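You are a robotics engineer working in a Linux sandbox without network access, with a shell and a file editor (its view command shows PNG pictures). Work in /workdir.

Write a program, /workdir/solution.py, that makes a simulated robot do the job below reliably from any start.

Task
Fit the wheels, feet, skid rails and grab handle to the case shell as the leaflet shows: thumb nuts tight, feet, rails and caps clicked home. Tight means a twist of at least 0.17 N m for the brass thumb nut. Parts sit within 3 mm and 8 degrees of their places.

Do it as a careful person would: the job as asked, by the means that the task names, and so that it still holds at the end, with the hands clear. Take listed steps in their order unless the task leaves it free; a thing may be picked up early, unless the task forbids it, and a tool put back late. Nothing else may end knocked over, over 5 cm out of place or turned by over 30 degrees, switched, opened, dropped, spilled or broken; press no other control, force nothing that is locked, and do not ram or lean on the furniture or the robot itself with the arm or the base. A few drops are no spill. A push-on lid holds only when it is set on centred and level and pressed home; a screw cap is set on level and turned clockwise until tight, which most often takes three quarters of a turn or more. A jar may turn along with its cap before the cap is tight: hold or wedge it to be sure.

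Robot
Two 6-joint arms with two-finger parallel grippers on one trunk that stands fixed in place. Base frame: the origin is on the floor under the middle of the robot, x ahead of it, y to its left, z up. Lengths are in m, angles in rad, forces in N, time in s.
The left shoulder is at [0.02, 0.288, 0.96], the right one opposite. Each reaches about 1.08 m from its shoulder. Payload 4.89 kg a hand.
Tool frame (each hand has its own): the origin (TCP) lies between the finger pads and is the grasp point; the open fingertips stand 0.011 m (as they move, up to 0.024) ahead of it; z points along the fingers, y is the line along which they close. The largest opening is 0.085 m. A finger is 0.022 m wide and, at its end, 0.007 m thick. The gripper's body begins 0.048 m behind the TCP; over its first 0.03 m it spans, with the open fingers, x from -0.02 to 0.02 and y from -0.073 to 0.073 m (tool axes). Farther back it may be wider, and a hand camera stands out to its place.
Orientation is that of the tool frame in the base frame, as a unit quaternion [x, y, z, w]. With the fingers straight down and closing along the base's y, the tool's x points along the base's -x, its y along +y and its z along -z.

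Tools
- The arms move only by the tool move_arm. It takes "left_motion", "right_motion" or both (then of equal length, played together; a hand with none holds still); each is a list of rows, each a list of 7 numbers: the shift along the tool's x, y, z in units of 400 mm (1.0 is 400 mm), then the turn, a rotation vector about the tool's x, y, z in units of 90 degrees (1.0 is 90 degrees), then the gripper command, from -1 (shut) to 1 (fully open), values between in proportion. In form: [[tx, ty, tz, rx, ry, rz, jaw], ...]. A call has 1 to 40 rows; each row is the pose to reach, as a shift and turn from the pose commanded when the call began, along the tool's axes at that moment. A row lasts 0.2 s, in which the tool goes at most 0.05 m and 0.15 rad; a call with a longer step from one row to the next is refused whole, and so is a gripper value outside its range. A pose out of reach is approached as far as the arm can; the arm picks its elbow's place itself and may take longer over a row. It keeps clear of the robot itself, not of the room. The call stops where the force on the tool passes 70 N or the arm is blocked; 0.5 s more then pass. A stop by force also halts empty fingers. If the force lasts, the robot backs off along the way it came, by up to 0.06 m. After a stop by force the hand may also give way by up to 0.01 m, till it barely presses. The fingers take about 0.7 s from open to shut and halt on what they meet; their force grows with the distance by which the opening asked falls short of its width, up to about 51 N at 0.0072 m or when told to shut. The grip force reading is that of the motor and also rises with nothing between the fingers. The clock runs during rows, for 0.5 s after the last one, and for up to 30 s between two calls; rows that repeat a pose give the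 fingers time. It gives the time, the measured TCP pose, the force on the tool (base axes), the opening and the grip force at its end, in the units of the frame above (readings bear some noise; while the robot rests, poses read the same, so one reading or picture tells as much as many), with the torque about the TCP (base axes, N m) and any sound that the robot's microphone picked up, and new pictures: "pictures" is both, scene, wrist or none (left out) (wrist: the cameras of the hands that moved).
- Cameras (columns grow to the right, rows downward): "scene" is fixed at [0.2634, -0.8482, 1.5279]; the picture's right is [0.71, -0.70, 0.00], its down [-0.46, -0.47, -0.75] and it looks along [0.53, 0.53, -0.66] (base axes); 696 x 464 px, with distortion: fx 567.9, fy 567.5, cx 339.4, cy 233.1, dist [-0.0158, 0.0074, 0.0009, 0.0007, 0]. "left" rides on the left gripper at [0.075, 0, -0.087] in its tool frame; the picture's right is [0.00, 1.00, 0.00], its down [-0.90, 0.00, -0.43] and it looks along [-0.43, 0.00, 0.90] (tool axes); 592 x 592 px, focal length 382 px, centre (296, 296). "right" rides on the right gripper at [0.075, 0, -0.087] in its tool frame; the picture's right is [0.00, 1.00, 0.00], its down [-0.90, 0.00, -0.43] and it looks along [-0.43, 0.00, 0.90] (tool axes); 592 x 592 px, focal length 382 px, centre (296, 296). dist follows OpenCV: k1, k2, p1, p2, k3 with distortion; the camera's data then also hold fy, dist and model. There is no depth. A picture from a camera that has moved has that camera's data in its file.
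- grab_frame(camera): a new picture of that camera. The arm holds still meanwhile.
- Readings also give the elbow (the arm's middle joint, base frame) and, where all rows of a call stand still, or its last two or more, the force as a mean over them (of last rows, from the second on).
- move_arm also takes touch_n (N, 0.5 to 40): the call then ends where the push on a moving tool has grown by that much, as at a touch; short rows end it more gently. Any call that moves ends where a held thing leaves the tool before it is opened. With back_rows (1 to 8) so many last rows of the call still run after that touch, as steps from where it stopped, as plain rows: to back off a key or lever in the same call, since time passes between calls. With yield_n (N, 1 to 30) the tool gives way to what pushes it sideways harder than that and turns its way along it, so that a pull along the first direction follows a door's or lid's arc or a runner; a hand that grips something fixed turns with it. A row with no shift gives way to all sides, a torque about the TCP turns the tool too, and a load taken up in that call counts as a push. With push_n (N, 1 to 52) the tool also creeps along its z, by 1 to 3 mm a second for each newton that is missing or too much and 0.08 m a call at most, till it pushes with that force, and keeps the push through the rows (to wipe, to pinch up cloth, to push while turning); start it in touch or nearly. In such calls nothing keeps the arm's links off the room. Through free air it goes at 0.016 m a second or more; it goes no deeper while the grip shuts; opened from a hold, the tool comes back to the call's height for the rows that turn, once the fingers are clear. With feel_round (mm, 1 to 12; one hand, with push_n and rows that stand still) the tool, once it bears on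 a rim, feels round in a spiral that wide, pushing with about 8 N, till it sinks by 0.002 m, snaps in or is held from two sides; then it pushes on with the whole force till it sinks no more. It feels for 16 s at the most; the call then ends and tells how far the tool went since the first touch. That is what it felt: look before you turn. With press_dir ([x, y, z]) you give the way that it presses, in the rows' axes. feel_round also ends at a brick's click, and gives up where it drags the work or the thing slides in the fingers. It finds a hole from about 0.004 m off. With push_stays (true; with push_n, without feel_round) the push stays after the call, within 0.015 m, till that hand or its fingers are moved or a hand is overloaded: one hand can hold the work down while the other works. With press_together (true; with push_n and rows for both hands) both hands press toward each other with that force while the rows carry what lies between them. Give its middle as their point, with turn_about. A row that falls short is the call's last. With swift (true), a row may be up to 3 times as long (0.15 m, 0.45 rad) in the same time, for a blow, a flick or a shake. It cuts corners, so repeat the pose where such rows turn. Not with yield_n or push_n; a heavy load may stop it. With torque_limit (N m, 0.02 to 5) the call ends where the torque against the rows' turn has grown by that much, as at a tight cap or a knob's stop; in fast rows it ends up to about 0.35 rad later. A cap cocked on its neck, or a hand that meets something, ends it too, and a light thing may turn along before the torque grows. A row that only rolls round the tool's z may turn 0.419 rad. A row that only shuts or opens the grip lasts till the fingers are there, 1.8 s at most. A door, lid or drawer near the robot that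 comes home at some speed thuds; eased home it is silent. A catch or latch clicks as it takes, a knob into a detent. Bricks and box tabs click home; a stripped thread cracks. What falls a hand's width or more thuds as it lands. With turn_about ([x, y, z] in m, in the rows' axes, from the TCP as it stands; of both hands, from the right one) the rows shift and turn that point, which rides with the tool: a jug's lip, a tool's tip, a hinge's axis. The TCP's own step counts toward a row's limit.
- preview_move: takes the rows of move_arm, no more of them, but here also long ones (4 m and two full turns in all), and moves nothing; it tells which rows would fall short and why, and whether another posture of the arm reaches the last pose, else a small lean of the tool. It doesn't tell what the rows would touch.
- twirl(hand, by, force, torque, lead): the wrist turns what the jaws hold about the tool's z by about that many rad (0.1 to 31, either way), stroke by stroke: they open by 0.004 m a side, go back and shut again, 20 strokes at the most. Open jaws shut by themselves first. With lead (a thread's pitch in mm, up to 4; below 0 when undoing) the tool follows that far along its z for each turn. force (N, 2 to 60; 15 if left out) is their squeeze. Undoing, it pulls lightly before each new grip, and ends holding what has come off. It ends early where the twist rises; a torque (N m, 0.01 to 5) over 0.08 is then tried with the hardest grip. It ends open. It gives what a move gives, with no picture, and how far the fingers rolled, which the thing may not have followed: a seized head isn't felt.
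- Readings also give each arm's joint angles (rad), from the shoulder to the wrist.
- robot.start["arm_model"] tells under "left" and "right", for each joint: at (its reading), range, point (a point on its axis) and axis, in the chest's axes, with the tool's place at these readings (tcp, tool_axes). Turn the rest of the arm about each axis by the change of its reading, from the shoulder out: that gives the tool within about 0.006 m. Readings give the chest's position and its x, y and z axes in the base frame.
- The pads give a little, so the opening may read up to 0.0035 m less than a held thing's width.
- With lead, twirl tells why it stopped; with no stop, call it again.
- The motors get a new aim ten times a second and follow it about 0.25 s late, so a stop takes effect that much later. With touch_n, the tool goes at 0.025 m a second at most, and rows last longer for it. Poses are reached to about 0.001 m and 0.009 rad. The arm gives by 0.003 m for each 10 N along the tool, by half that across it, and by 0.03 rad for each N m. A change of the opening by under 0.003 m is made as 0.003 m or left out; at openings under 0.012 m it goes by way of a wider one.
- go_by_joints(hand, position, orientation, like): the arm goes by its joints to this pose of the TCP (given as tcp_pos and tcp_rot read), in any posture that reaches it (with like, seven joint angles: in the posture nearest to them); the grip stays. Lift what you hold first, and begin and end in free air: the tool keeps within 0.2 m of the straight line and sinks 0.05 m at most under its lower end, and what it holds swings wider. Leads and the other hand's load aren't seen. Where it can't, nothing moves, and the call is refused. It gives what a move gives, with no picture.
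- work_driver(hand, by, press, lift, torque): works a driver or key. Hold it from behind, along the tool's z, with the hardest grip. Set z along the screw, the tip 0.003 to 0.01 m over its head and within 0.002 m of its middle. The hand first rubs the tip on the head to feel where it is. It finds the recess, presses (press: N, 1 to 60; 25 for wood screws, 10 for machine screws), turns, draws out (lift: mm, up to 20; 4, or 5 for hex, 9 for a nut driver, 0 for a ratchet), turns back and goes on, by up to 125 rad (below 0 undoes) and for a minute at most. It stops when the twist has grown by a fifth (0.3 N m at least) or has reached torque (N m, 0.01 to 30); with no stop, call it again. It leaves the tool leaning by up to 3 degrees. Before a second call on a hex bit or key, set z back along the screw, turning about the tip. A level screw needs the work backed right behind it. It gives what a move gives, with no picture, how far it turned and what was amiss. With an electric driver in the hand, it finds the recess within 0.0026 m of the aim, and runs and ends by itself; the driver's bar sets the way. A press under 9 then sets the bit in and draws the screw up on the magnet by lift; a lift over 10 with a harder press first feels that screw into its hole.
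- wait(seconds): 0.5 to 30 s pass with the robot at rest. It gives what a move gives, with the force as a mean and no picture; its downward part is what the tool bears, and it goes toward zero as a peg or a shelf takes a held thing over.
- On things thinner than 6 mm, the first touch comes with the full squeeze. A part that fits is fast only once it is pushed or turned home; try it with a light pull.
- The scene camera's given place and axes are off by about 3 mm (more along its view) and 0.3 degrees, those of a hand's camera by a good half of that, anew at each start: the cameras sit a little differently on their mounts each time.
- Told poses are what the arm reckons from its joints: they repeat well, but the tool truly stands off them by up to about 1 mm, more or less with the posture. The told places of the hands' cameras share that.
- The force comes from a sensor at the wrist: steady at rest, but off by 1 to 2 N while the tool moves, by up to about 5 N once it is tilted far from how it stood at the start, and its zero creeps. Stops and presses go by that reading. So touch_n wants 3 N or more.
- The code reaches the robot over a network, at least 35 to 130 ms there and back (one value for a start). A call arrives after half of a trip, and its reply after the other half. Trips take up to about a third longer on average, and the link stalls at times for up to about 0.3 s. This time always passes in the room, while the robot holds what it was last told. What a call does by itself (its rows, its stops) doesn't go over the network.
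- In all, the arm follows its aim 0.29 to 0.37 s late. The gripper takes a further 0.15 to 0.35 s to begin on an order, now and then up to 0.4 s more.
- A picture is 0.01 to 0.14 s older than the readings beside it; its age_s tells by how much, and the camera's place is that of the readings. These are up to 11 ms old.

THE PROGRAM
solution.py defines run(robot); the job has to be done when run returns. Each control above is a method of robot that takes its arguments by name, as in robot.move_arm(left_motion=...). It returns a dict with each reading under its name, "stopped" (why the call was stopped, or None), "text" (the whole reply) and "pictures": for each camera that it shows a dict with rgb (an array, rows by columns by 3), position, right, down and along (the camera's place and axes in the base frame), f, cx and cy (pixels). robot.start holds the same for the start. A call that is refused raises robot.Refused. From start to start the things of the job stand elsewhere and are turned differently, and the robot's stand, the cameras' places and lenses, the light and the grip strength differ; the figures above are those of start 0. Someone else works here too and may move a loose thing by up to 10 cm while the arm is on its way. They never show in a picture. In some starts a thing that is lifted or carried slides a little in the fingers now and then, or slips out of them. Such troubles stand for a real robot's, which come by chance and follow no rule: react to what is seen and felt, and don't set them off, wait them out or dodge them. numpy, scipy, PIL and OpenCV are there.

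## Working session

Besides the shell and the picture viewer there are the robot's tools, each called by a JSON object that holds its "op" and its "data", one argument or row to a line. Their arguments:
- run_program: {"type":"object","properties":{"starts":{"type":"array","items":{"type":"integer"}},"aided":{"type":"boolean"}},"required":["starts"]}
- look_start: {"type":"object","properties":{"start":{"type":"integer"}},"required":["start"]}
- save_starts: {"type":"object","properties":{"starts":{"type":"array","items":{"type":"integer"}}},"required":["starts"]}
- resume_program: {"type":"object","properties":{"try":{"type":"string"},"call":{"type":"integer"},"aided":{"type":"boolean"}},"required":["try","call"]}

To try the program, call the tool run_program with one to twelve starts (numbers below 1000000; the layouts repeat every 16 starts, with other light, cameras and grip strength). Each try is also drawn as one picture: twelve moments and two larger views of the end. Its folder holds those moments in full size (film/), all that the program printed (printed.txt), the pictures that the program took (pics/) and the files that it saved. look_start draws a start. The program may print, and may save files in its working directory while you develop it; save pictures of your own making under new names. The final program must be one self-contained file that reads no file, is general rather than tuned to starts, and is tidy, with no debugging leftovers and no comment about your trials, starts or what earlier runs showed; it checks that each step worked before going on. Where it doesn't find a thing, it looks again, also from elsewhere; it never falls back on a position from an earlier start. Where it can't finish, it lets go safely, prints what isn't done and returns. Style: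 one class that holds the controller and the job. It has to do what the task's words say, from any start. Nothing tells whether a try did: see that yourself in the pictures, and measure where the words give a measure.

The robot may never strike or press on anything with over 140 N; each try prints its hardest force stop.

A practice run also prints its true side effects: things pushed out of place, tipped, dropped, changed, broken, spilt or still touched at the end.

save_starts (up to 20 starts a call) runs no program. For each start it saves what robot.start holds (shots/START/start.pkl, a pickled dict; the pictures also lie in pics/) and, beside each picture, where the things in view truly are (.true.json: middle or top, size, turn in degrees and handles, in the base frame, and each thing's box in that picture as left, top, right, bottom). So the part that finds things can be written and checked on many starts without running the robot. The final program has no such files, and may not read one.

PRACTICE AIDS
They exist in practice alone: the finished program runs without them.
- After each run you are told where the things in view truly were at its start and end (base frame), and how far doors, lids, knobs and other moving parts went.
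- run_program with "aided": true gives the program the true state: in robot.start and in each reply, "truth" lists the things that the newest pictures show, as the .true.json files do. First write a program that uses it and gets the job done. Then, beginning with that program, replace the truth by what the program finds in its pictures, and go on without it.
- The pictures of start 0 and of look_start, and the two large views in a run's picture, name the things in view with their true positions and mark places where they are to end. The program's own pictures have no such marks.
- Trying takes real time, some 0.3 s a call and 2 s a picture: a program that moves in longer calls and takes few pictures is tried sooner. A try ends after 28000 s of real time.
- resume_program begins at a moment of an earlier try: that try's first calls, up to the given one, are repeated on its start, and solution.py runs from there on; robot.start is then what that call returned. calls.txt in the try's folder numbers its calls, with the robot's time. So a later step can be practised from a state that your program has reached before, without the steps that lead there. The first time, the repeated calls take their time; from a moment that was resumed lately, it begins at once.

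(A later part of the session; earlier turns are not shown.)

View /workdir/v/sc0.png

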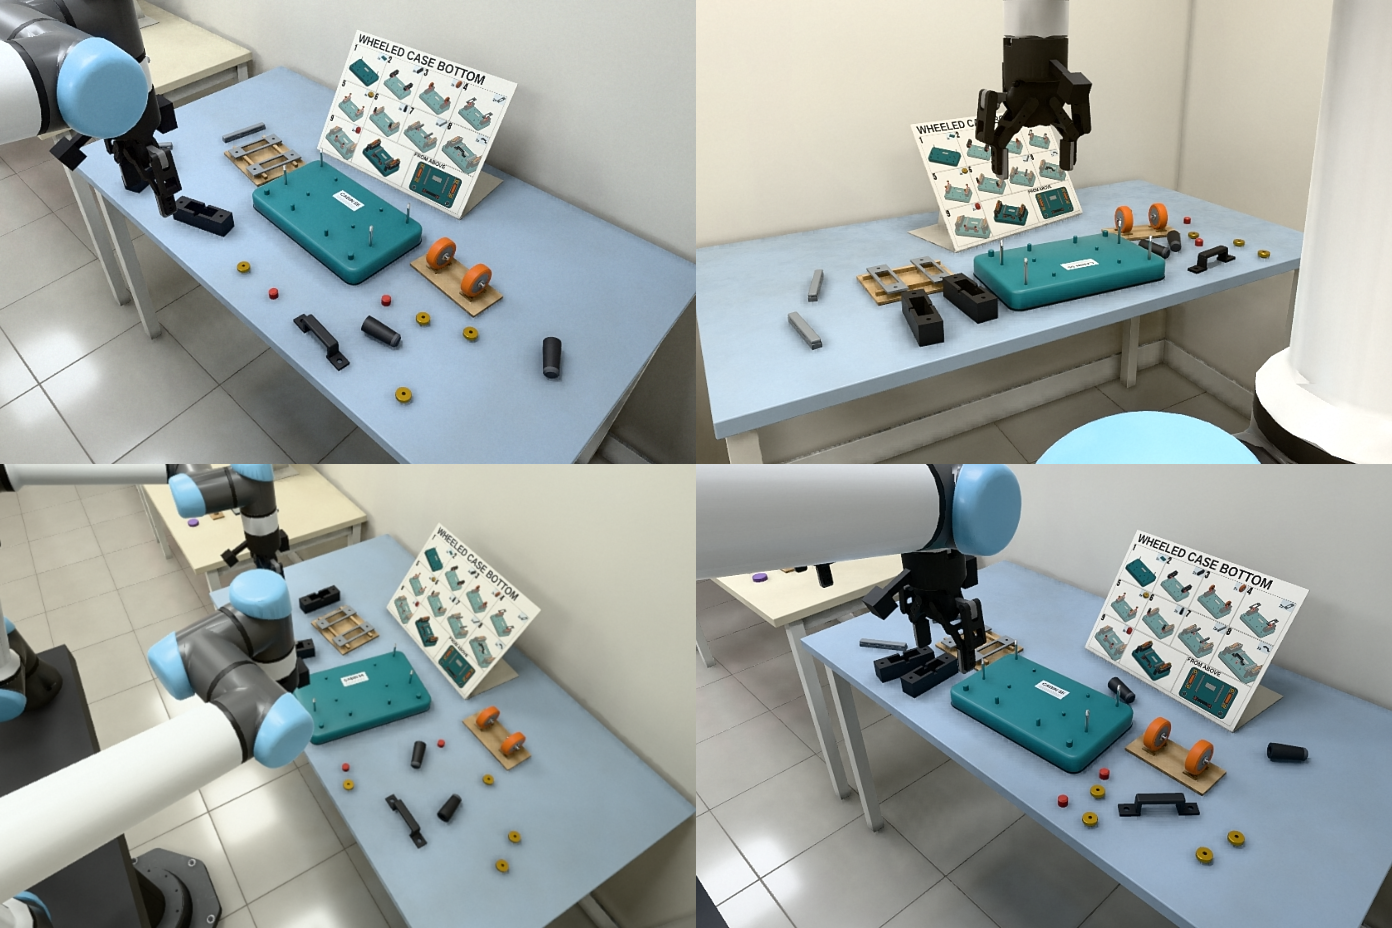

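View /workdir/v/sc1.png

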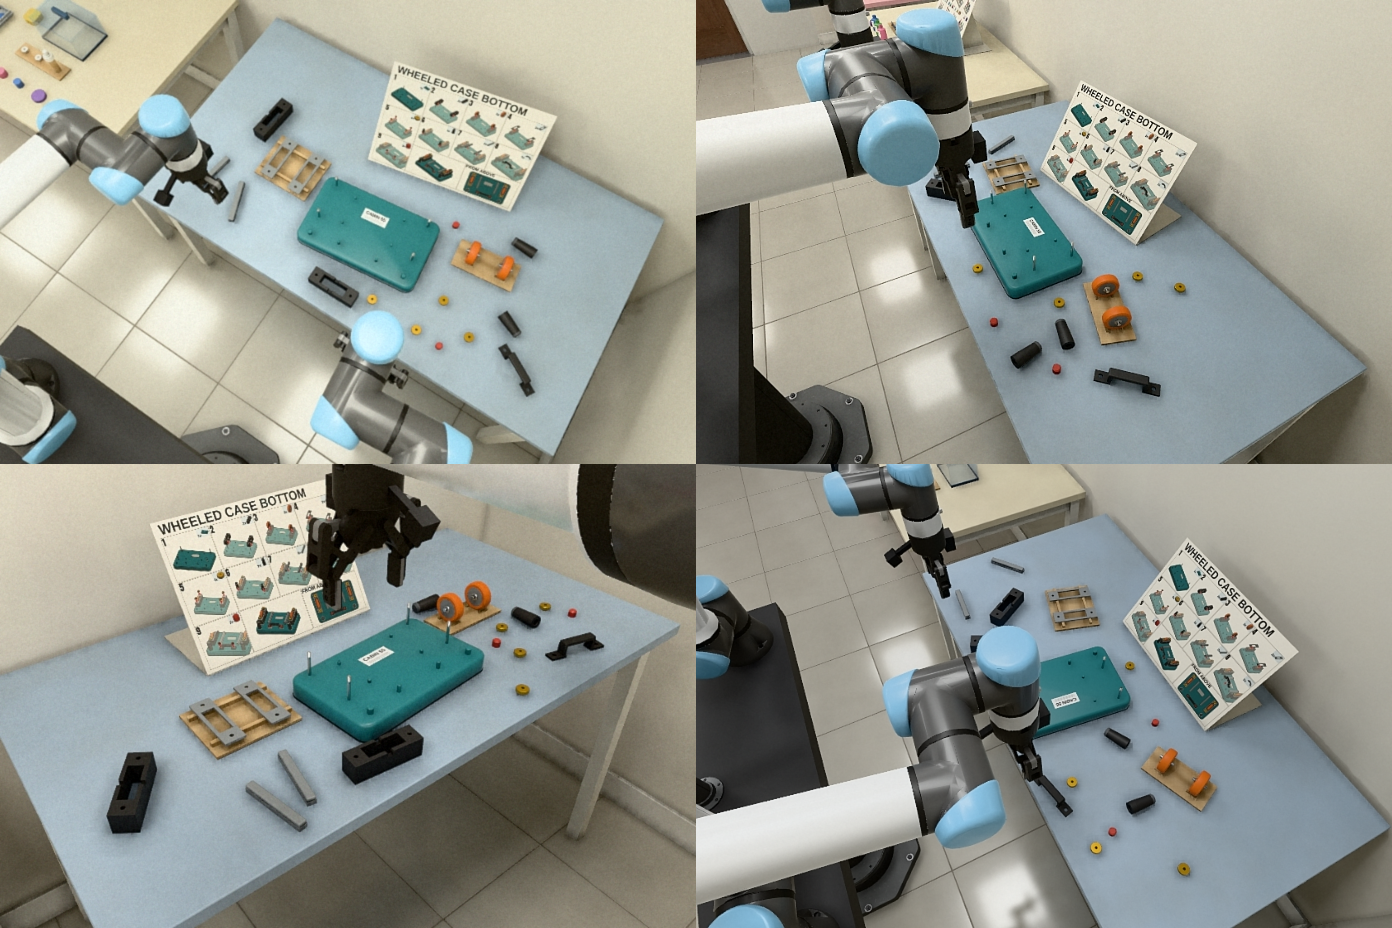

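View /workdir/v/sc2.png

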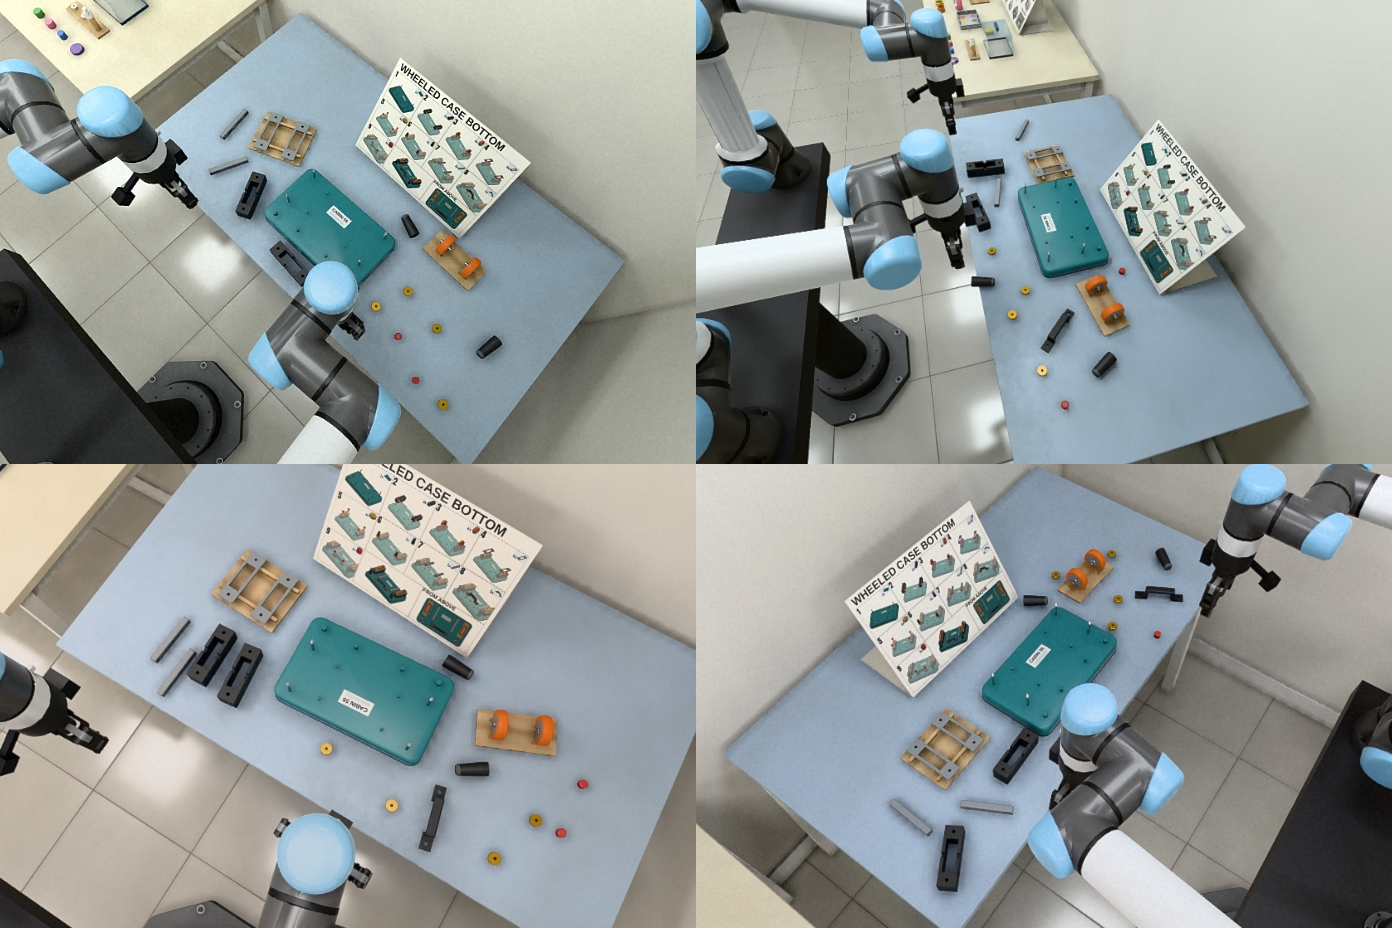

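View /workdir/v/sc3.png

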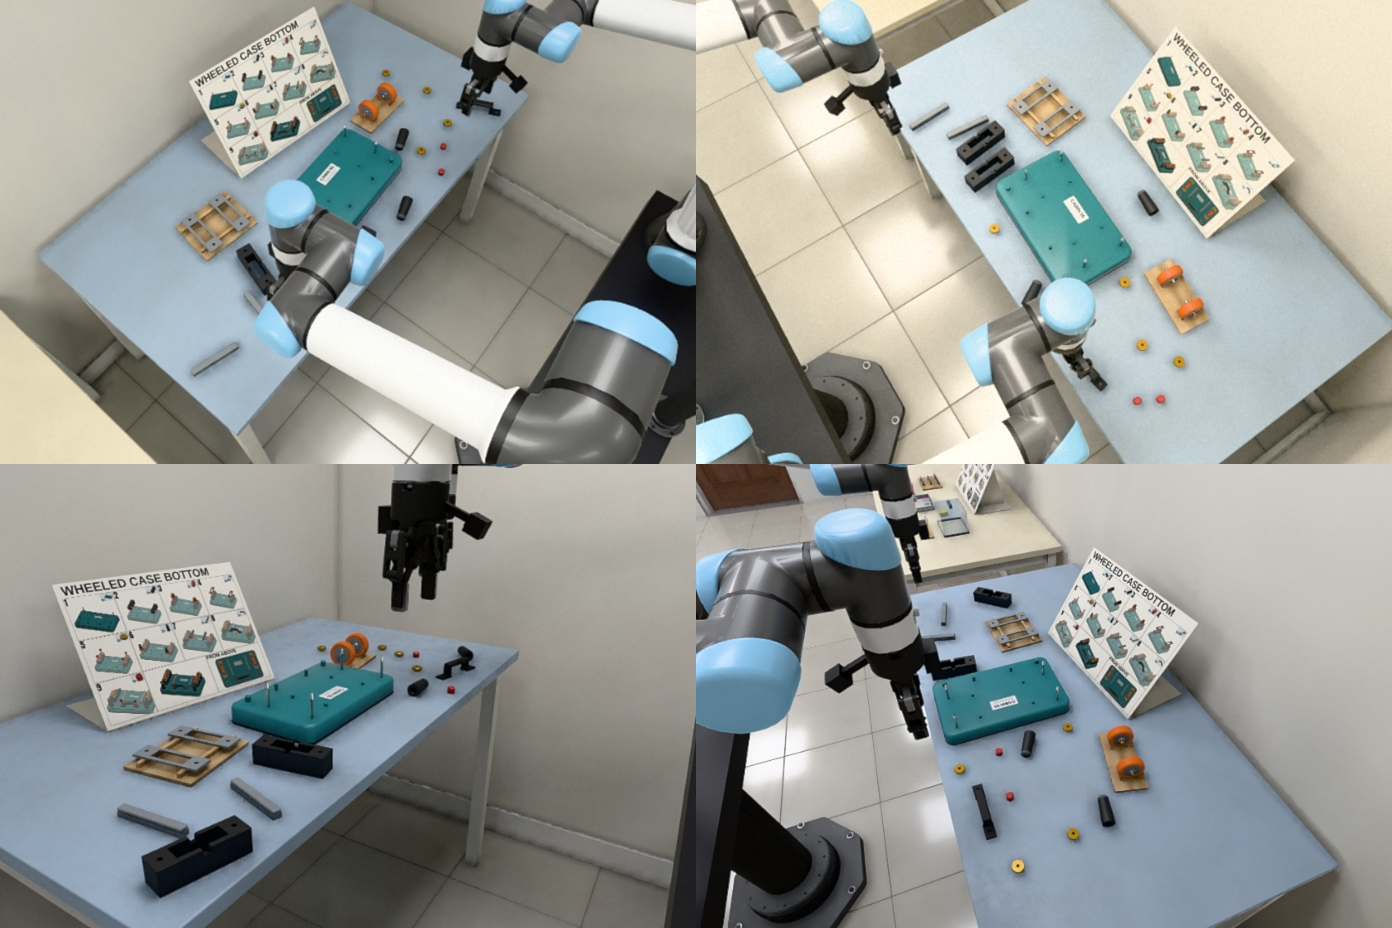

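```bash
cd /workdir; python3 -c "
import json,pickle
for i in range(16):
    s=pickle.load(open(f'shots/{i}/start.pkl','rb'))
    T={}
    for c in ['scene','left','right']:
        d=json.load(open(f'shots/{i}/pics/000_{c}.true.json'))
        for t in d['things']: T[(t['name'],tuple(t['centre']))]=t
    print(i,'L',s['left_tcp_pos'],'R',s['right_tcp_pos'],'chest',s['chest position'],'cam',s['pictures']['scene']['position'], s['pictures']['left']['f'],s['pictures']['right']['f'])
    print('   ','; '.join(f\"{k[0].split()[-1]} {t['centre'][0]:.2f},{t['centre'][1]:.2f} {t['yaw']:.0f}\"+(f\" z{t['foot_top_z'][0]}\" if 'shell' in k[0] else '') for k,t in sorted(T.items())))
"
```

```text
0 L [0.5451, 0.1311, 1.0887] R [0.5052, -0.2425, 1.0705] chest [-0.0, -0.0001, 0.9599] cam [ 0.2634 -0.8482  1.5279] 382.3 382.3
    foot 0.75,-0.46 -80; foot 0.91,-0.70 -151; handle 0.67,-0.40 -97; housing 0.71,0.01 -161; housing 0.72,0.25 113; nut 0.68,-0.16 -82; nut 0.86,-0.57 -159; keeper 0.94,0.06 -99; keeper 0.96,0.15 -99; rail 0.77,0.35 -128; rail 0.99,0.24 81; wheel 0.94,-0.52 172; wheel 0.96,-0.43 172; cap 0.68,-0.26 143; cap 0.81,-0.41 22; shell 0.91,-0.18 -93 z0.74
1 L [0.5249, 0.1972, 1.0544] R [0.3759, -0.6292, 1.0093] chest [-0.0001, 0.0001, 0.9599] cam [-0.1009  0.5718  1.2189] 382.3 382.3
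    foot 0.83,-0.29 -162; foot 0.84,-0.36 142; handle 0.72,-0.36 -82; housing 0.77,0.27 -98; housing 0.80,0.17 93; nut 0.70,-0.49 88; nut 0.87,-0.45 -91; keeper 0.95,0.18 -90; keeper 0.95,0.27 -90; rail 0.84,0.44 97; rail 1.02,0.39 72; wheel 0.95,-0.40 166; wheel 0.97,-0.31 166; cap 0.83,-0.42 -164; cap 0.96,-0.51 -10; shell 0.83,-0.06 86 z0.74
2 L [0.6809, 0.2148, 1.0382] R [0.5349, -0.1686, 1.0575] chest [-0.0001, 0.0002, 0.9601] cam [ 0.3961 -0.6122  1.7094] 382.3 382.3
    foot 0.83,-0.37 21; foot 0.84,-0.23 -137; handle 0.72,-0.34 89; housing 0.73,0.24 -105; housing 0.91,0.40 91; nut 0.91,-0.49 -101; nut 0.95,-0.36 79; keeper 0.91,0.30 -84; keeper 0.92,0.21 -84; rail 0.68,0.34 72; rail 0.71,0.47 64; wheel 1.05,-0.23 -179; wheel 1.05,-0.32 -179; cap 0.68,-0.16 -101; cap 0.92,-0.22 -8; shell 0.82,0.00 -9 z0.74
3 L [0.5325, 0.1752, 1.0514] R [0.521, -0.2072, 1.0577] chest [0.0001, -0.0, 0.96] cam [ 0.1543 -0.7265  1.437 ] 382.3 382.3
    foot 0.98,-0.20 -106; foot 1.03,-0.54 -53; handle 0.75,-0.44 135; housing 0.71,0.22 -102; housing 0.72,0.14 -86; nut 0.72,-0.55 -30; nut 0.78,-0.56 -18; keeper 0.89,0.13 -90; keeper 0.89,0.22 -90; rail 0.73,0.35 33; rail 0.95,0.34 -116; wheel 0.88,-0.44 178; wheel 0.88,-0.35 178; cap 0.65,-0.31 74; cap 0.75,-0.32 -115; shell 0.81,-0.11 -87 z0.74
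4 L [0.6265, 0.2493, 1.1029] R [0.5046, -0.2428, 1.1001] chest [0.0001, 0.0002, 0.9599] cam [ 0.3438 -0.2867  2.2094] 382.3 382.3
    foot 0.83,-0.48 -115; foot 1.04,-0.42 85; handle 0.74,-0.54 58; housing 0.67,-0.05 0; housing 1.00,0.37 86; nut 0.70,-0.15 -174; nut 0.75,-0.41 106; keeper 0.91,0.20 -90; keeper 0.91,0.28 -90; rail 0.74,0.31 -69; rail 0.78,0.42 -98; wheel 0.94,-0.31 -174; wheel 0.95,-0.40 -174; cap 0.69,-0.35 -83; cap 1.00,-0.23 -98; shell 0.85,-0.05 -84 z0.74
5 L [0.5833, 0.3058, 1.0716] R [0.6318, -0.2368, 1.0982] chest [0.0002, -0.0001, 0.9601] cam [ 0.5115 -0.7699  1.5648] 382.3 382.3
    foot 0.69,-0.37 12; foot 0.79,-0.36 77; handle 0.85,-0.51 -41; housing 0.71,0.46 -23; housing 0.71,0.22 -133; nut 0.69,-0.09 -44; nut 1.03,-0.29 128; keeper 0.92,0.19 -97; keeper 0.93,0.28 -97; rail 0.76,0.33 -86; rail 0.96,0.40 -65; wheel 0.90,-0.39 163; wheel 0.93,-0.30 163; cap 0.66,-0.26 106; cap 0.73,-0.42 -148; shell 0.82,-0.05 -90 z0.74
6 L [0.6302, 0.1952, 1.0996] R [0.5608, -0.2959, 1.0394] chest [0.0001, -0.0, 0.96] cam [0.1358 0.6088 1.4273] 382.3 382.3
    foot 0.83,-0.44 -7; foot 1.00,-0.30 84; handle 0.69,-0.42 76; housing 0.68,0.11 -6; housing 0.84,0.46 55; nut 0.66,-0.22 176; nut 0.75,-0.32 40; keeper 0.92,0.28 -90; keeper 0.92,0.19 -90; rail 0.70,0.30 -80; rail 0.73,0.24 -101; wheel 0.93,-0.30 -179; wheel 0.93,-0.39 -179; cap 0.78,-0.55 23; cap 0.80,-0.31 -50; shell 0.84,-0.05 -84 z0.74
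7 L [0.5915, 0.1549, 1.0421] R [0.5692, -0.3363, 1.0713] chest [0.0, -0.0001, 0.96] cam [ 0.4588 -0.6375  1.7804] 382.3 382.3
    foot 0.83,-0.45 -3; foot 0.87,-0.28 116; handle 0.65,-0.33 103; housing 0.70,0.14 63; housing 0.80,0.25 122; nut 0.68,-0.49 -139; nut 1.02,-0.10 42; keeper 0.97,0.13 -106; keeper 1.00,0.22 -106; rail 0.68,0.34 -6; rail 0.88,0.44 -142; wheel 0.93,-0.40 -157; wheel 0.97,-0.48 -157; cap 0.73,-0.48 82; cap 0.98,-0.28 76; shell 0.80,-0.09 173 z0.74
8 L [0.589, 0.167, 1.0891] R [0.6358, -0.2386, 1.0157] chest [0.0, -0.0001, 0.9601] cam [ 0.5557 -0.3325  1.9056] 382.3 382.3
    foot 0.87,-0.57 169; foot 0.98,-0.20 67; handle 0.68,-0.22 -88; housing 0.67,-0.04 176; housing 0.74,0.19 -65; nut 0.82,-0.44 67; nut 0.84,-0.32 128; keeper 0.92,0.31 -68; keeper 0.95,0.23 -68; rail 0.76,0.32 65; rail 0.87,0.42 -82; wheel 1.00,-0.40 177; wheel 1.00,-0.31 177; cap 0.68,-0.48 127; cap 0.73,-0.38 71; shell 0.82,-0.04 -90 z0.74
9 L [0.6292, 0.2622, 1.0159] R [0.5869, -0.1891, 1.0283] chest [0.0, 0.0001, 0.96] cam [ 0.6353 -0.6753  1.7191] 382.3 382.3
    foot 0.62,-0.14 61; foot 0.88,-0.45 -152; handle 0.79,-0.33 41; housing 0.65,0.12 9; housing 0.71,0.31 84; nut 0.67,-0.04 -84; nut 0.74,-0.19 -159; keeper 0.94,0.33 -87; keeper 0.94,0.24 -87; rail 0.74,0.20 164; rail 0.89,0.49 147; wheel 0.93,-0.24 -171; wheel 0.94,-0.33 -171; cap 0.76,-0.51 137; cap 1.03,-0.20 141; shell 0.90,0.00 90 z0.74
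10 L [0.5012, 0.2504, 1.0827] R [0.5364, -0.1636, 1.0514] chest [-0.0, -0.0, 0.9599] cam [ 0.5428 -0.1849  1.9069] 382.3 382.3
    foot 0.83,-0.33 122; foot 1.01,-0.21 -92; handle 0.71,-0.31 -167; housing 0.76,0.19 -83; housing 0.77,0.27 -88; nut 0.68,-0.23 63; nut 0.81,-0.49 -3; keeper 0.95,0.22 -93; keeper 0.95,0.31 -93; rail 0.69,0.31 -92; rail 0.75,0.37 -93; wheel 0.94,-0.34 -157; wheel 0.97,-0.42 -157; cap 0.81,-0.55 -92; cap 0.92,-0.54 -8; shell 0.87,-0.06 94 z0.74
11 L [0.5281, 0.1871, 1.0408] R [0.5162, -0.2995, 1.1045] chest [-0.0, -0.0001, 0.9599] cam [0.34   0.5791 2.049 ] 382.3 382.3
    foot 0.77,-0.67 142; foot 0.99,-0.32 -142; handle 0.72,-0.54 30; housing 0.71,0.37 32; housing 0.74,0.09 -177; nut 0.91,-0.60 90; nut 1.00,-0.44 -49; keeper 0.90,0.12 -90; keeper 0.90,0.21 -90; rail 0.72,0.23 118; rail 0.85,0.35 87; wheel 0.92,-0.53 178; wheel 0.93,-0.43 178; cap 0.66,-0.42 54; cap 0.66,-0.18 -161; shell 0.82,-0.16 -90 z0.74
12 L [0.6227, 0.3317, 1.0496] R [0.6147, -0.294, 1.0489] chest [0.0001, -0.0, 0.9599] cam [0.2508 0.6671 2.0579] 382.3 382.3
    foot 0.66,-0.11 108; foot 0.81,-0.30 112; handle 0.70,-0.56 -156; housing 0.68,0.07 7; housing 0.84,0.27 -106; nut 0.74,-0.31 145; nut 1.01,-0.50 33; keeper 1.02,0.19 -98; keeper 1.03,0.28 -98; rail 0.77,0.50 -16; rail 0.77,0.34 -102; wheel 0.94,-0.41 180; wheel 0.94,-0.32 180; cap 0.66,-0.28 -24; cap 0.70,-0.36 -155; shell 0.84,-0.06 -86 z0.74
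13 L [0.6119, 0.2538, 1.0669] R [0.6467, -0.3448, 1.0638] chest [0.0, -0.0001, 0.96] cam [ 0.4958 -0.4895  2.142 ] 382.3 382.3
    foot 0.70,-0.17 32; foot 1.08,-0.13 83; handle 0.70,-0.37 100; housing 0.79,0.17 -84; housing 0.81,0.25 -83; nut 0.72,0.03 -167; nut 0.85,-0.41 44; keeper 1.01,0.29 -84; keeper 1.02,0.20 -84; rail 0.74,0.40 -87; rail 0.81,0.31 -94; wheel 0.98,-0.41 174; wheel 0.99,-0.32 174; cap 0.76,-0.50 53; cap 0.81,-0.53 175; shell 0.87,-0.05 -93 z0.74
14 L [0.5375, 0.1598, 1.0457] R [0.7018, -0.2752, 1.0154] chest [-0.0001, -0.0001, 0.9599] cam [0.2024 0.8728 1.2063] 382.3 382.3
    foot 0.70,-0.24 -86; foot 0.71,-0.55 -54; handle 0.68,-0.42 -104; housing 0.67,0.47 166; housing 0.73,0.20 -80; nut 0.77,-0.38 -104; nut 0.94,-0.49 -22; keeper 0.90,0.31 -81; keeper 0.91,0.22 -81; rail 0.71,0.32 -107; rail 0.79,0.44 96; wheel 0.94,-0.29 -172; wheel 0.95,-0.38 -172; cap 0.64,-0.28 -129; cap 0.83,-0.48 95; shell 0.85,-0.05 91 z0.74
15 L [0.6811, 0.2378, 1.0229] R [0.6122, -0.3225, 1.0947] chest [-0.0, -0.0001, 0.96] cam [ 0.6447 -0.7665  1.5688] 382.3 382.3
    foot 0.83,-0.21 -120; foot 0.93,-0.44 75; handle 0.68,-0.34 -91; housing 0.72,0.12 84; housing 0.93,0.43 -131; nut 0.66,-0.22 -105; nut 0.95,-0.19 105; keeper 0.94,0.29 -87; keeper 0.94,0.20 -87; rail 0.70,0.29 77; rail 0.75,0.42 -13; wheel 1.03,-0.37 167; wheel 1.05,-0.29 167; cap 0.75,-0.33 140; cap 0.76,-0.20 164; shell 0.81,-0.04 180 z0.74
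```

```bash
cd /workdir; cat > base.py <<'EOF'
import numpy as np, cv2, math, pickle
from scipy.spatial.transform import Rotation as Rot

def down(yaw, pitch=0.0):
    """fingers down; yaw 0: closing along base y; pitch>0 leans fingers toward tool -x"""
    R0=np.array([[-1,0,0],[0,1,0],[0,0,-1.]])
    return Rot.from_euler('z',yaw).as_matrix()@R0@Rot.from_euler('y',-pitch).as_matrix()

class Bot:
    def __init__(s, robot):
        s.r=robot; s.last=robot.start
        s.cmd={h:s.pose(h) for h in ('left','right')}
        s.jaw={h:1.0 for h in ('left','right')}
    def pose(s,h):
        return np.array(s.last[h+'_tcp_pos']), Rot.from_quat(s.last[h+'_tcp_rot']).as_matrix()
    def go(s,h,p,R=None,jaw=None,step=0.045,**kw):
        p0,R0=s.pose(h)
        if R is None: R=R0
        if jaw is not None: s.jaw[h]=jaw
        d=R0.T@(np.array(p)-p0); rv=Rot.from_matrix(R0.T@R).as_rotvec()
        n=int(max(1,math.ceil(np.linalg.norm(d)/step),math.ceil(np.linalg.norm(rv)/0.14)))
        rows=[list(d*k/n/0.4)+list(rv*k/n/(np.pi/2))+[s.jaw[h]] for k in range(1,n+1)]
        s.last=s.r.move_arm(**{h+'_motion':rows},**kw)
        return s.last
EOF
cat base.py > solution.py; cat >> solution.py <<'EOF'
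def run(robot):
    b=Bot(robot)
    print([m for m in dir(robot) if not m.startswith('__')])
    print(robot.start.get('truth'))
    r=b.go('right',[0.85,-0.18,1.0],down(0,0.6),pictures='wrist')
    print(r['text'], r.keys())
    r=b.go('right',[0.98,-0.18,0.96],down(0,0.6),pictures='wrist')
    print(r['text'])
    for y in (-0.28,-0.18,-0.08):
      for x,z in ((1.06,0.97),(1.02,0.89)):
        r=b.go('right',[x,y,z],down(0,0.6),pictures='wrist')
        print(r['text'])
    r=b.go('right',[0.9,-0.18,1.0],down(0,0),pictures='wrist')
    print(r['text'])
EOF
python3 - <<'EOF'
import pickle,numpy as np
s=pickle.load(open('/workdir/shots/0/start.pkl','rb'))
c=s['pictures']['scene']
def hit(u,v,z):
    d=c['along']+c['right']*(u-c['cx'])/c['f']+c['down']*(v-c['cy'])/c['f']
    return c['position']+d*(z-c['position'][2])/d[2]
print(hit(317,150,0.74),hit(460,218,0.74),hit(502,180,0.74))
print(hit(358,30,0.95),hit(518,57,0.95))
print(hit(358,30,0.97),hit(518,57,0.97))
EOF
```

```text
[1.08585345 0.06012613 0.74      ] [ 1.12163072 -0.35697905  0.74      ] [ 1.30742995 -0.34287103  0.74      ]
[1.33656233 0.16260237 0.95      ] [ 1.48836679 -0.22406276  0.95      ]
[1.29942226 0.12762046 0.97      ] [ 1.44597306 -0.24566294  0.97      ]
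```

{"op": "run_program", "data": {
  "starts": [0],
  "aided": true
}}

```text
start 0: the program ran to its end; ended at 14 s after 9 calls; force stops 0; side effects: none; picture: runs/003_start0/film.png
truly, at the start (base frame, m): teal case shell middle [0.907, -0.183, 0.785], turned -93.0 degrees; black wheel housing middle [0.708, 0.015, 0.759], turned -161.0 degrees; orange case wheel middle [0.957, -0.427, 0.78], turned 172.0 degrees; grey axle keeper middle [0.959, 0.15, 0.759], turned -99.0 degrees; black wheel housing middle [0.716, 0.251, 0.759], turned 113.0 degrees; orange case wheel middle [0.945, -0.516, 0.78], turned 172.0 degrees; grey axle keeper middle [0.945, 0.062, 0.759], turned -99.0 degrees; black grab handle middle [0.667, -0.395, 0.757], turned -97.0 degrees; black case foot middle [0.75, -0.462, 0.754], turned -80.0 degrees; grey skid rail middle [0.99, 0.239, 0.748], turned 81.0 degrees; red handle cap middle [0.679, -0.255, 0.747], turned 143.0 degrees; black case foot middle [0.909, -0.697, 0.754], turned -151.0 degrees; grey skid rail middle [0.773, 0.353, 0.748], turned -128.0 degrees; red handle cap middle [0.815, -0.414, 0.747], turned 22.0 degrees; brass thumb nut middle [0.681, -0.161, 0.746], turned -82.0 degrees; brass thumb nut middle [0.861, -0.569, 0.746], turned -159.0 degrees
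truly, at the end (base frame, m): teal case shell middle [0.907, -0.183, 0.785], turned -93.0 degrees; black wheel housing middle [0.708, 0.015, 0.759], turned -161.0 degrees; orange case wheel middle [0.957, -0.427, 0.78], turned 172.0 degrees; grey axle keeper middle [0.959, 0.15, 0.759], turned -99.0 degrees; black wheel housing middle [0.716, 0.251, 0.759], turned 113.0 degrees; orange case wheel middle [0.945, -0.516, 0.78], turned 172.0 degrees; grey axle keeper middle [0.945, 0.062, 0.759], turned -99.0 degrees; black grab handle middle [0.667, -0.395, 0.757], turned -97.0 degrees; black case foot middle [0.75, -0.462, 0.754], turned -80.0 degrees; grey skid rail middle [0.99, 0.239, 0.748], turned 81.0 degrees; red handle cap middle [0.679, -0.255, 0.747], turned 143.0 degrees; black case foot middle [0.909, -0.697, 0.754], turned -151.0 degrees; grey skid rail middle [0.773, 0.353, 0.748], turned -128.0 degrees; red handle cap middle [0.815, -0.414, 0.747], turned 22.0 degrees; brass thumb nut middle [0.681, -0.161, 0.746], turned -82.0 degrees; brass thumb nut middle [0.861, -0.569, 0.746], turned -159.0 degrees
_tcp_pos: [0.545, 0.1313, 1.0886]
left_tcp_rot: [0.0, 1.0, 0.0, 0.0]
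left_wrist_force: [0.3, -0.3, 0.2]
left_ft_torque: [0.07, 0.05, 0.0]
left_opening: 0.0851
left_grasp_force: 0.0
left_joint angles: [0.297, 0.14, 0.0, 1.559, 1.7, 1.571, 0.298]
left_elbow: [0.1149, 0.3962, 1.381]
right_tcp_pos: [1.0441, -0.1168, 0.9391]
right_tcp_rot: [0.003, 0.956, -0.001, 0.294]
right_wrist_force: [-0.8, 0.0, -0.4]
right_ft_torque: [0.03, -0.14, -0.02]
right_opening: 0.0851
right_grasp_force: 0.1
right_joint angles: [0.194, 1.408, 0.0, 0.021, 2.018, 1.681, 0.166]
right_elbow: [0.47, -0.3321, 1.0291]
right hand out of reach, approached as far as the arm can: row 2 (row 2: joint 3 at its end (1 is at the shoulder); short by 0.005 m and 0.0 rad)
right joints allow a turn about the tool's z of: [2.793, -3.142]
chest position: [0.0001, -0.0001, 0.9599]
chest axes: [[1.0, 0.0001, -0.0001], [-0.0001, 1.0, 0.0], [0.0001, 0.0, 1.0]]
time: 12.3
left_tcp_pos: [0.5449, 0.1313, 1.0886]
left_tcp_rot: [0.0, 1.0, 0.0, 0.0]
left_wrist_force: [0.2, -0.2, 0.0]
left_ft_torque: [0.06, 0.04, 0.0]
left_opening: 0.0851
left_grasp_force: 0.2
left_joint angles: [0.297, 0.14, 0.0, 1.559, 1.7, 1.571, 0.298]
left_elbow: [0.1149, 0.3962, 1.381]
right_tcp_pos: [1.0203, -0.0801, 0.8916]
right_tcp_rot: [-0.002, 0.955, 0.0, 0.295]
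right_wrist_force: [-0.4, 0.0, -0.4]
right_ft_torque: [0.03, -0.08, -0.02]
right_opening: 0.0851
right_grasp_force: 0.1
right_joint angles: [0.239, 1.286, 0.0, 0.396, 2.267, 1.702, 0.195]
right_elbow: [0.455, -0.316, 1.0788]
right joints allow a turn about the tool's z of: [2.793, -3.142]
chest position: [-0.0, 0.0, 0.9599]
chest axes: [[1.0, 0.0, 0.0], [0.0, 1.0, -0.0001], [0.0, 0.0001, 1.0]]
time: 14.1
left_tcp_pos: [0.5452, 0.1309, 1.0885]
left_tcp_rot: [0.0, 1.0, 0.0, 0.0]
left_wrist_force: [0.1, -0.2, -0.1]
left_ft_torque: [0.07, 0.01, 0.01]
left_opening: 0.0851
left_grasp_force: 0.2
left_joint angles: [0.298, 0.141, 0.0, 1.559, 1.7, 1.571, 0.298]
left_elbow: [0.1149, 0.3962, 1.381]
right_tcp_pos: [0.8996, -0.1804, 0.9996]
right_tcp_rot: [-0.003, 1.0, 0.003, 0.004]
right_wrist_force: [0.0, -0.1, -0.6]
right_ft_torque: [0.0, 0.02, -0.01]
right_opening: 0.0851
right_grasp_force: 0.2
right_joint angles: [0.122, 1.098, 0.0, 0.25, 1.356, 1.566, 0.117]
right_elbow: [0.4339, -0.367, 1.1539]
right joints allow a turn about the tool's z of: [2.793, -3.142]
chest position: [0.0001, -0.0002, 0.9599]
chest axes: [[1.0, -0.0001, -0.0001], [0.0001, 1.0, 0.0001], [0.0001, -0.0001, 1.0]]
```

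```bash
cd /workdir; ls runs/003_start0 runs/003_start0/pics; head -c 1500 runs/003_start0/printed.txt; cat runs/003_start0/calls.txt
```

```text
runs/003_start0:
calls.txt
film
film.png
pics
printed.txt
solution.py

runs/003_start0/pics:
000_left.json
000_left.png
000_right.json
000_right.png
000_scene.json
000_scene.png
001_right.json
001_right.png
002_right.json
002_right.png
003_right.json
003_right.png
005_right.json
005_right.png
006_right.json
006_right.png
007_right.json
007_right.png
008_right.json
008_right.png
010_right.json
010_right.png
011_right.json
011_right.png
['Refused', '_answer', '_n', 'start']
[{'name': 'teal case shell', 'centre': [0.907, -0.183, 0.785], 'size': [0.34, 0.204, 0.091], 'yaw': -93.0, 'tilt': 0, 'foot_top_z': [0.74, 0.83]}, {'name': 'black wheel housing', 'centre': [0.708, 0.015, 0.759], 'size': [0.04, 0.132, 0.039], 'yaw': -161.0, 'tilt': 0, 'foot_top_z': [0.74, 0.779]}, {'name': 'orange case wheel', 'centre': [0.957, -0.427, 0.78], 'size': [0.064, 0.064, 0.038], 'yaw': 172.0, 'tilt': 90, 'foot_top_z': [0.746, 0.814]}, {'name': 'grey axle keeper', 'centre': [0.959, 0.15, 0.759], 'size': [0.04, 0.132, 0.005], 'yaw': -99.0, 'tilt': 0, 'foot_top_z': [0.757, 0.762]}, {'name': 'black wheel housing', 'centre': [0.716, 0.251, 0.759], 'size': [0.04, 0.132, 0.039], 'yaw': 113.0, 'tilt': 0, 'foot_top_z': [0.74, 0.779]}, {'name': 'orange case wheel', 'centre': [0.945, -0.516, 0.78], 'size': [0.064, 0.064, 0.038], 'yaw': 172.0, 'tilt': 90, 'foot_top_z': [0.746, 0.814]}, {'name': 'grey axle keeper', 'centre': [0.945, 0.062, 0.759], 'size': [0.04, 0.132, 0.005], 'yaw': -99.0, 'tilt': 0, 'foot_top_z': [0.757, 0.762]}, {'name': 'black grab handle', 'centre': [0.667, -0.395, 0.757], 'size': [0.134, 0.024, 0.034], 'yaw': -97.0, 'tilt': 0, 'foot_top_z':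 [0.74, 0.774]}, {'name': 'black case foot', 'centre': [0.75, -0.462, 0.754], 'size': [0.03, 0.03, 0.066], 'yaw': -80.0, 'tilt': 93, 'foot_top_z': [0.737, 0.771]}, {'name': 'grey skid rail', 'centre': [0.99, 0.239, 0.748], 'size': [0.016, 0.12, 0.016], 'yaw': 81.0, 'tilt': 0, 'foot_t1 2.4 s move_arm
2 4.0 s move_arm
3 5.5 s move_arm
4 6.7 s move_arm
5 8.4 s move_arm
6 9.7 s move_arm
7 11.1 s move_arm
8 12.3 s move_arm
9 14.1 s move_arm
```

View /workdir/runs/003_start0/pics/002_right.png

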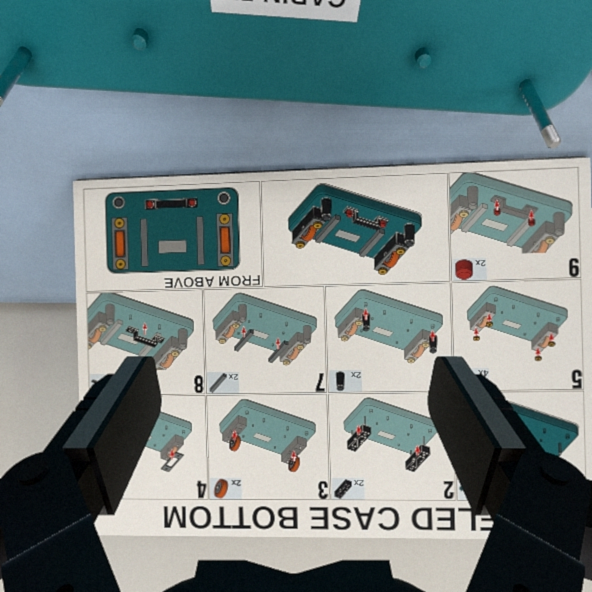

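```bash
cd /workdir; python3 -c "
import cv2,numpy as np
ims=[cv2.imread(f'runs/003_start0/pics/{i:03d}_right.png') for i in (3,5,6,7,8,10)]
cv2.imwrite('v/a.png',np.vstack([np.hstack(ims[:3]),np.hstack(ims[3:])]))
"
```

```text
(no output)
```

View /workdir/v/a.png

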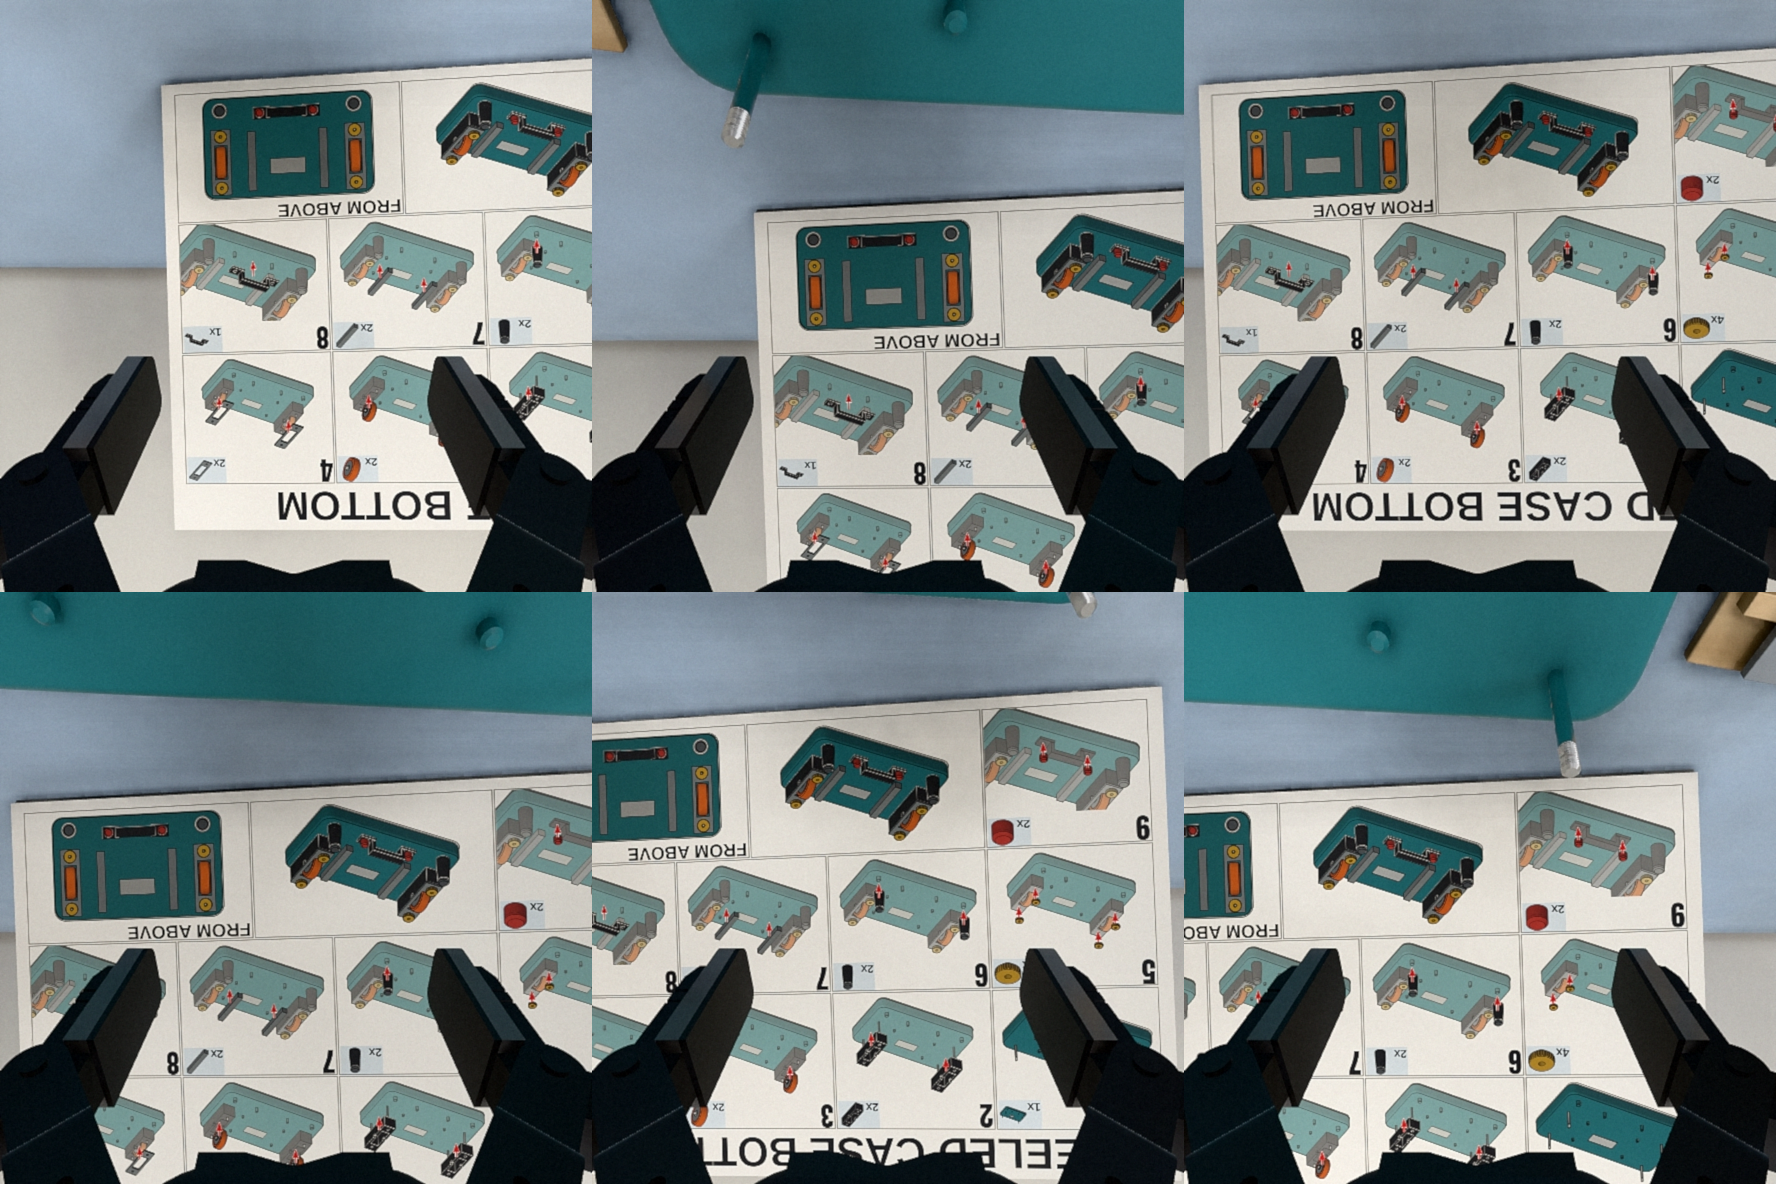

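View /workdir/runs/003_start0/film.png

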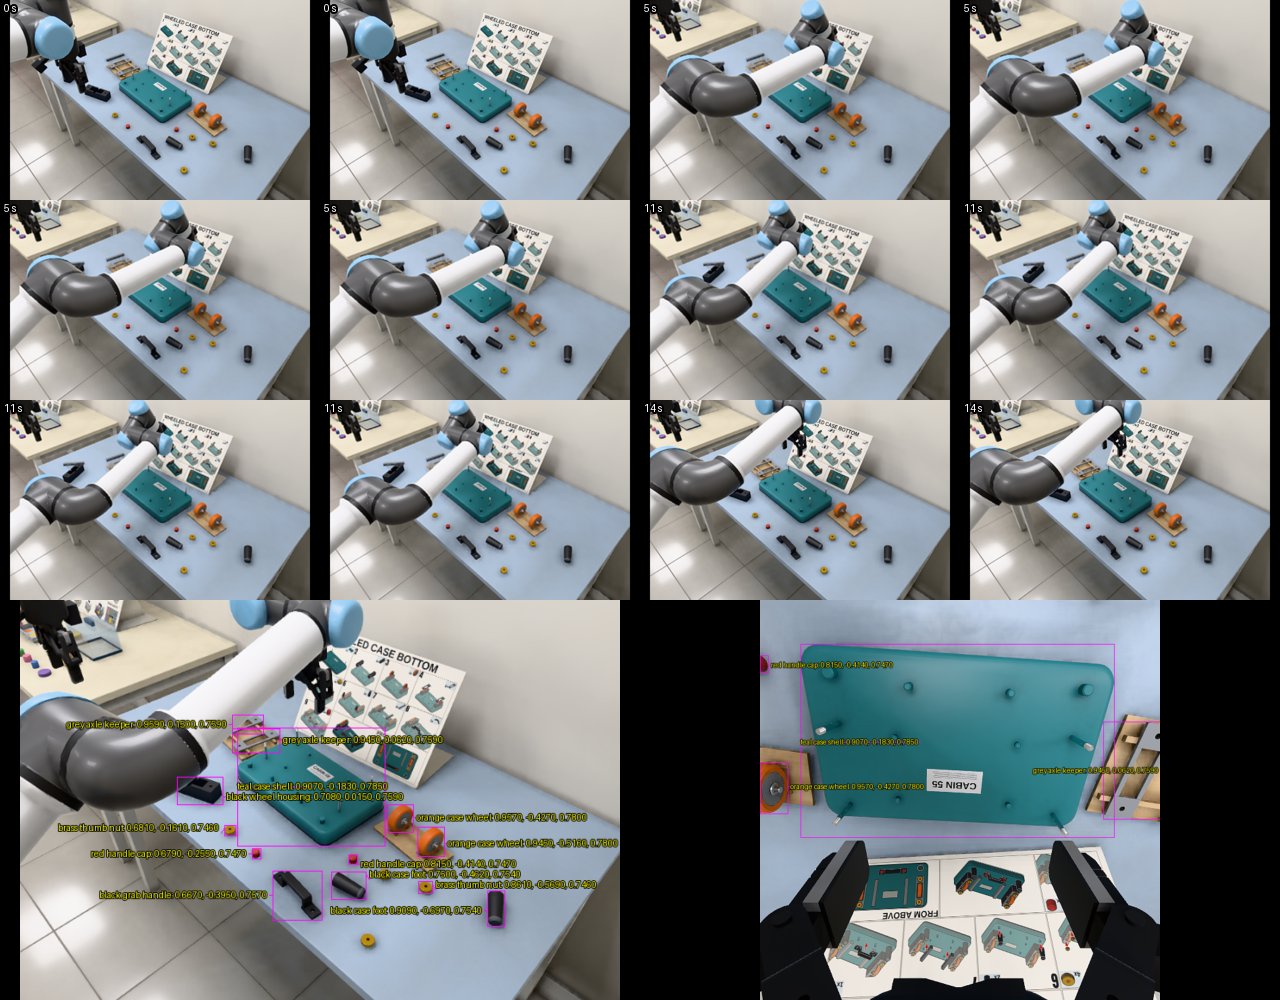

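```bash
cd /workdir; python3 -c "
import cv2,numpy as np
a=cv2.imread(f'runs/003_start0/pics/007_right.png')[200:480,0:520]
a=cv2.resize(cv2.rotate(a,cv2.ROTATE_180),None,fx=3,fy=3,interpolation=cv2.INTER_CUBIC)
cv2.imwrite('v/a.png',a)
"
```

```text
(no output)
```

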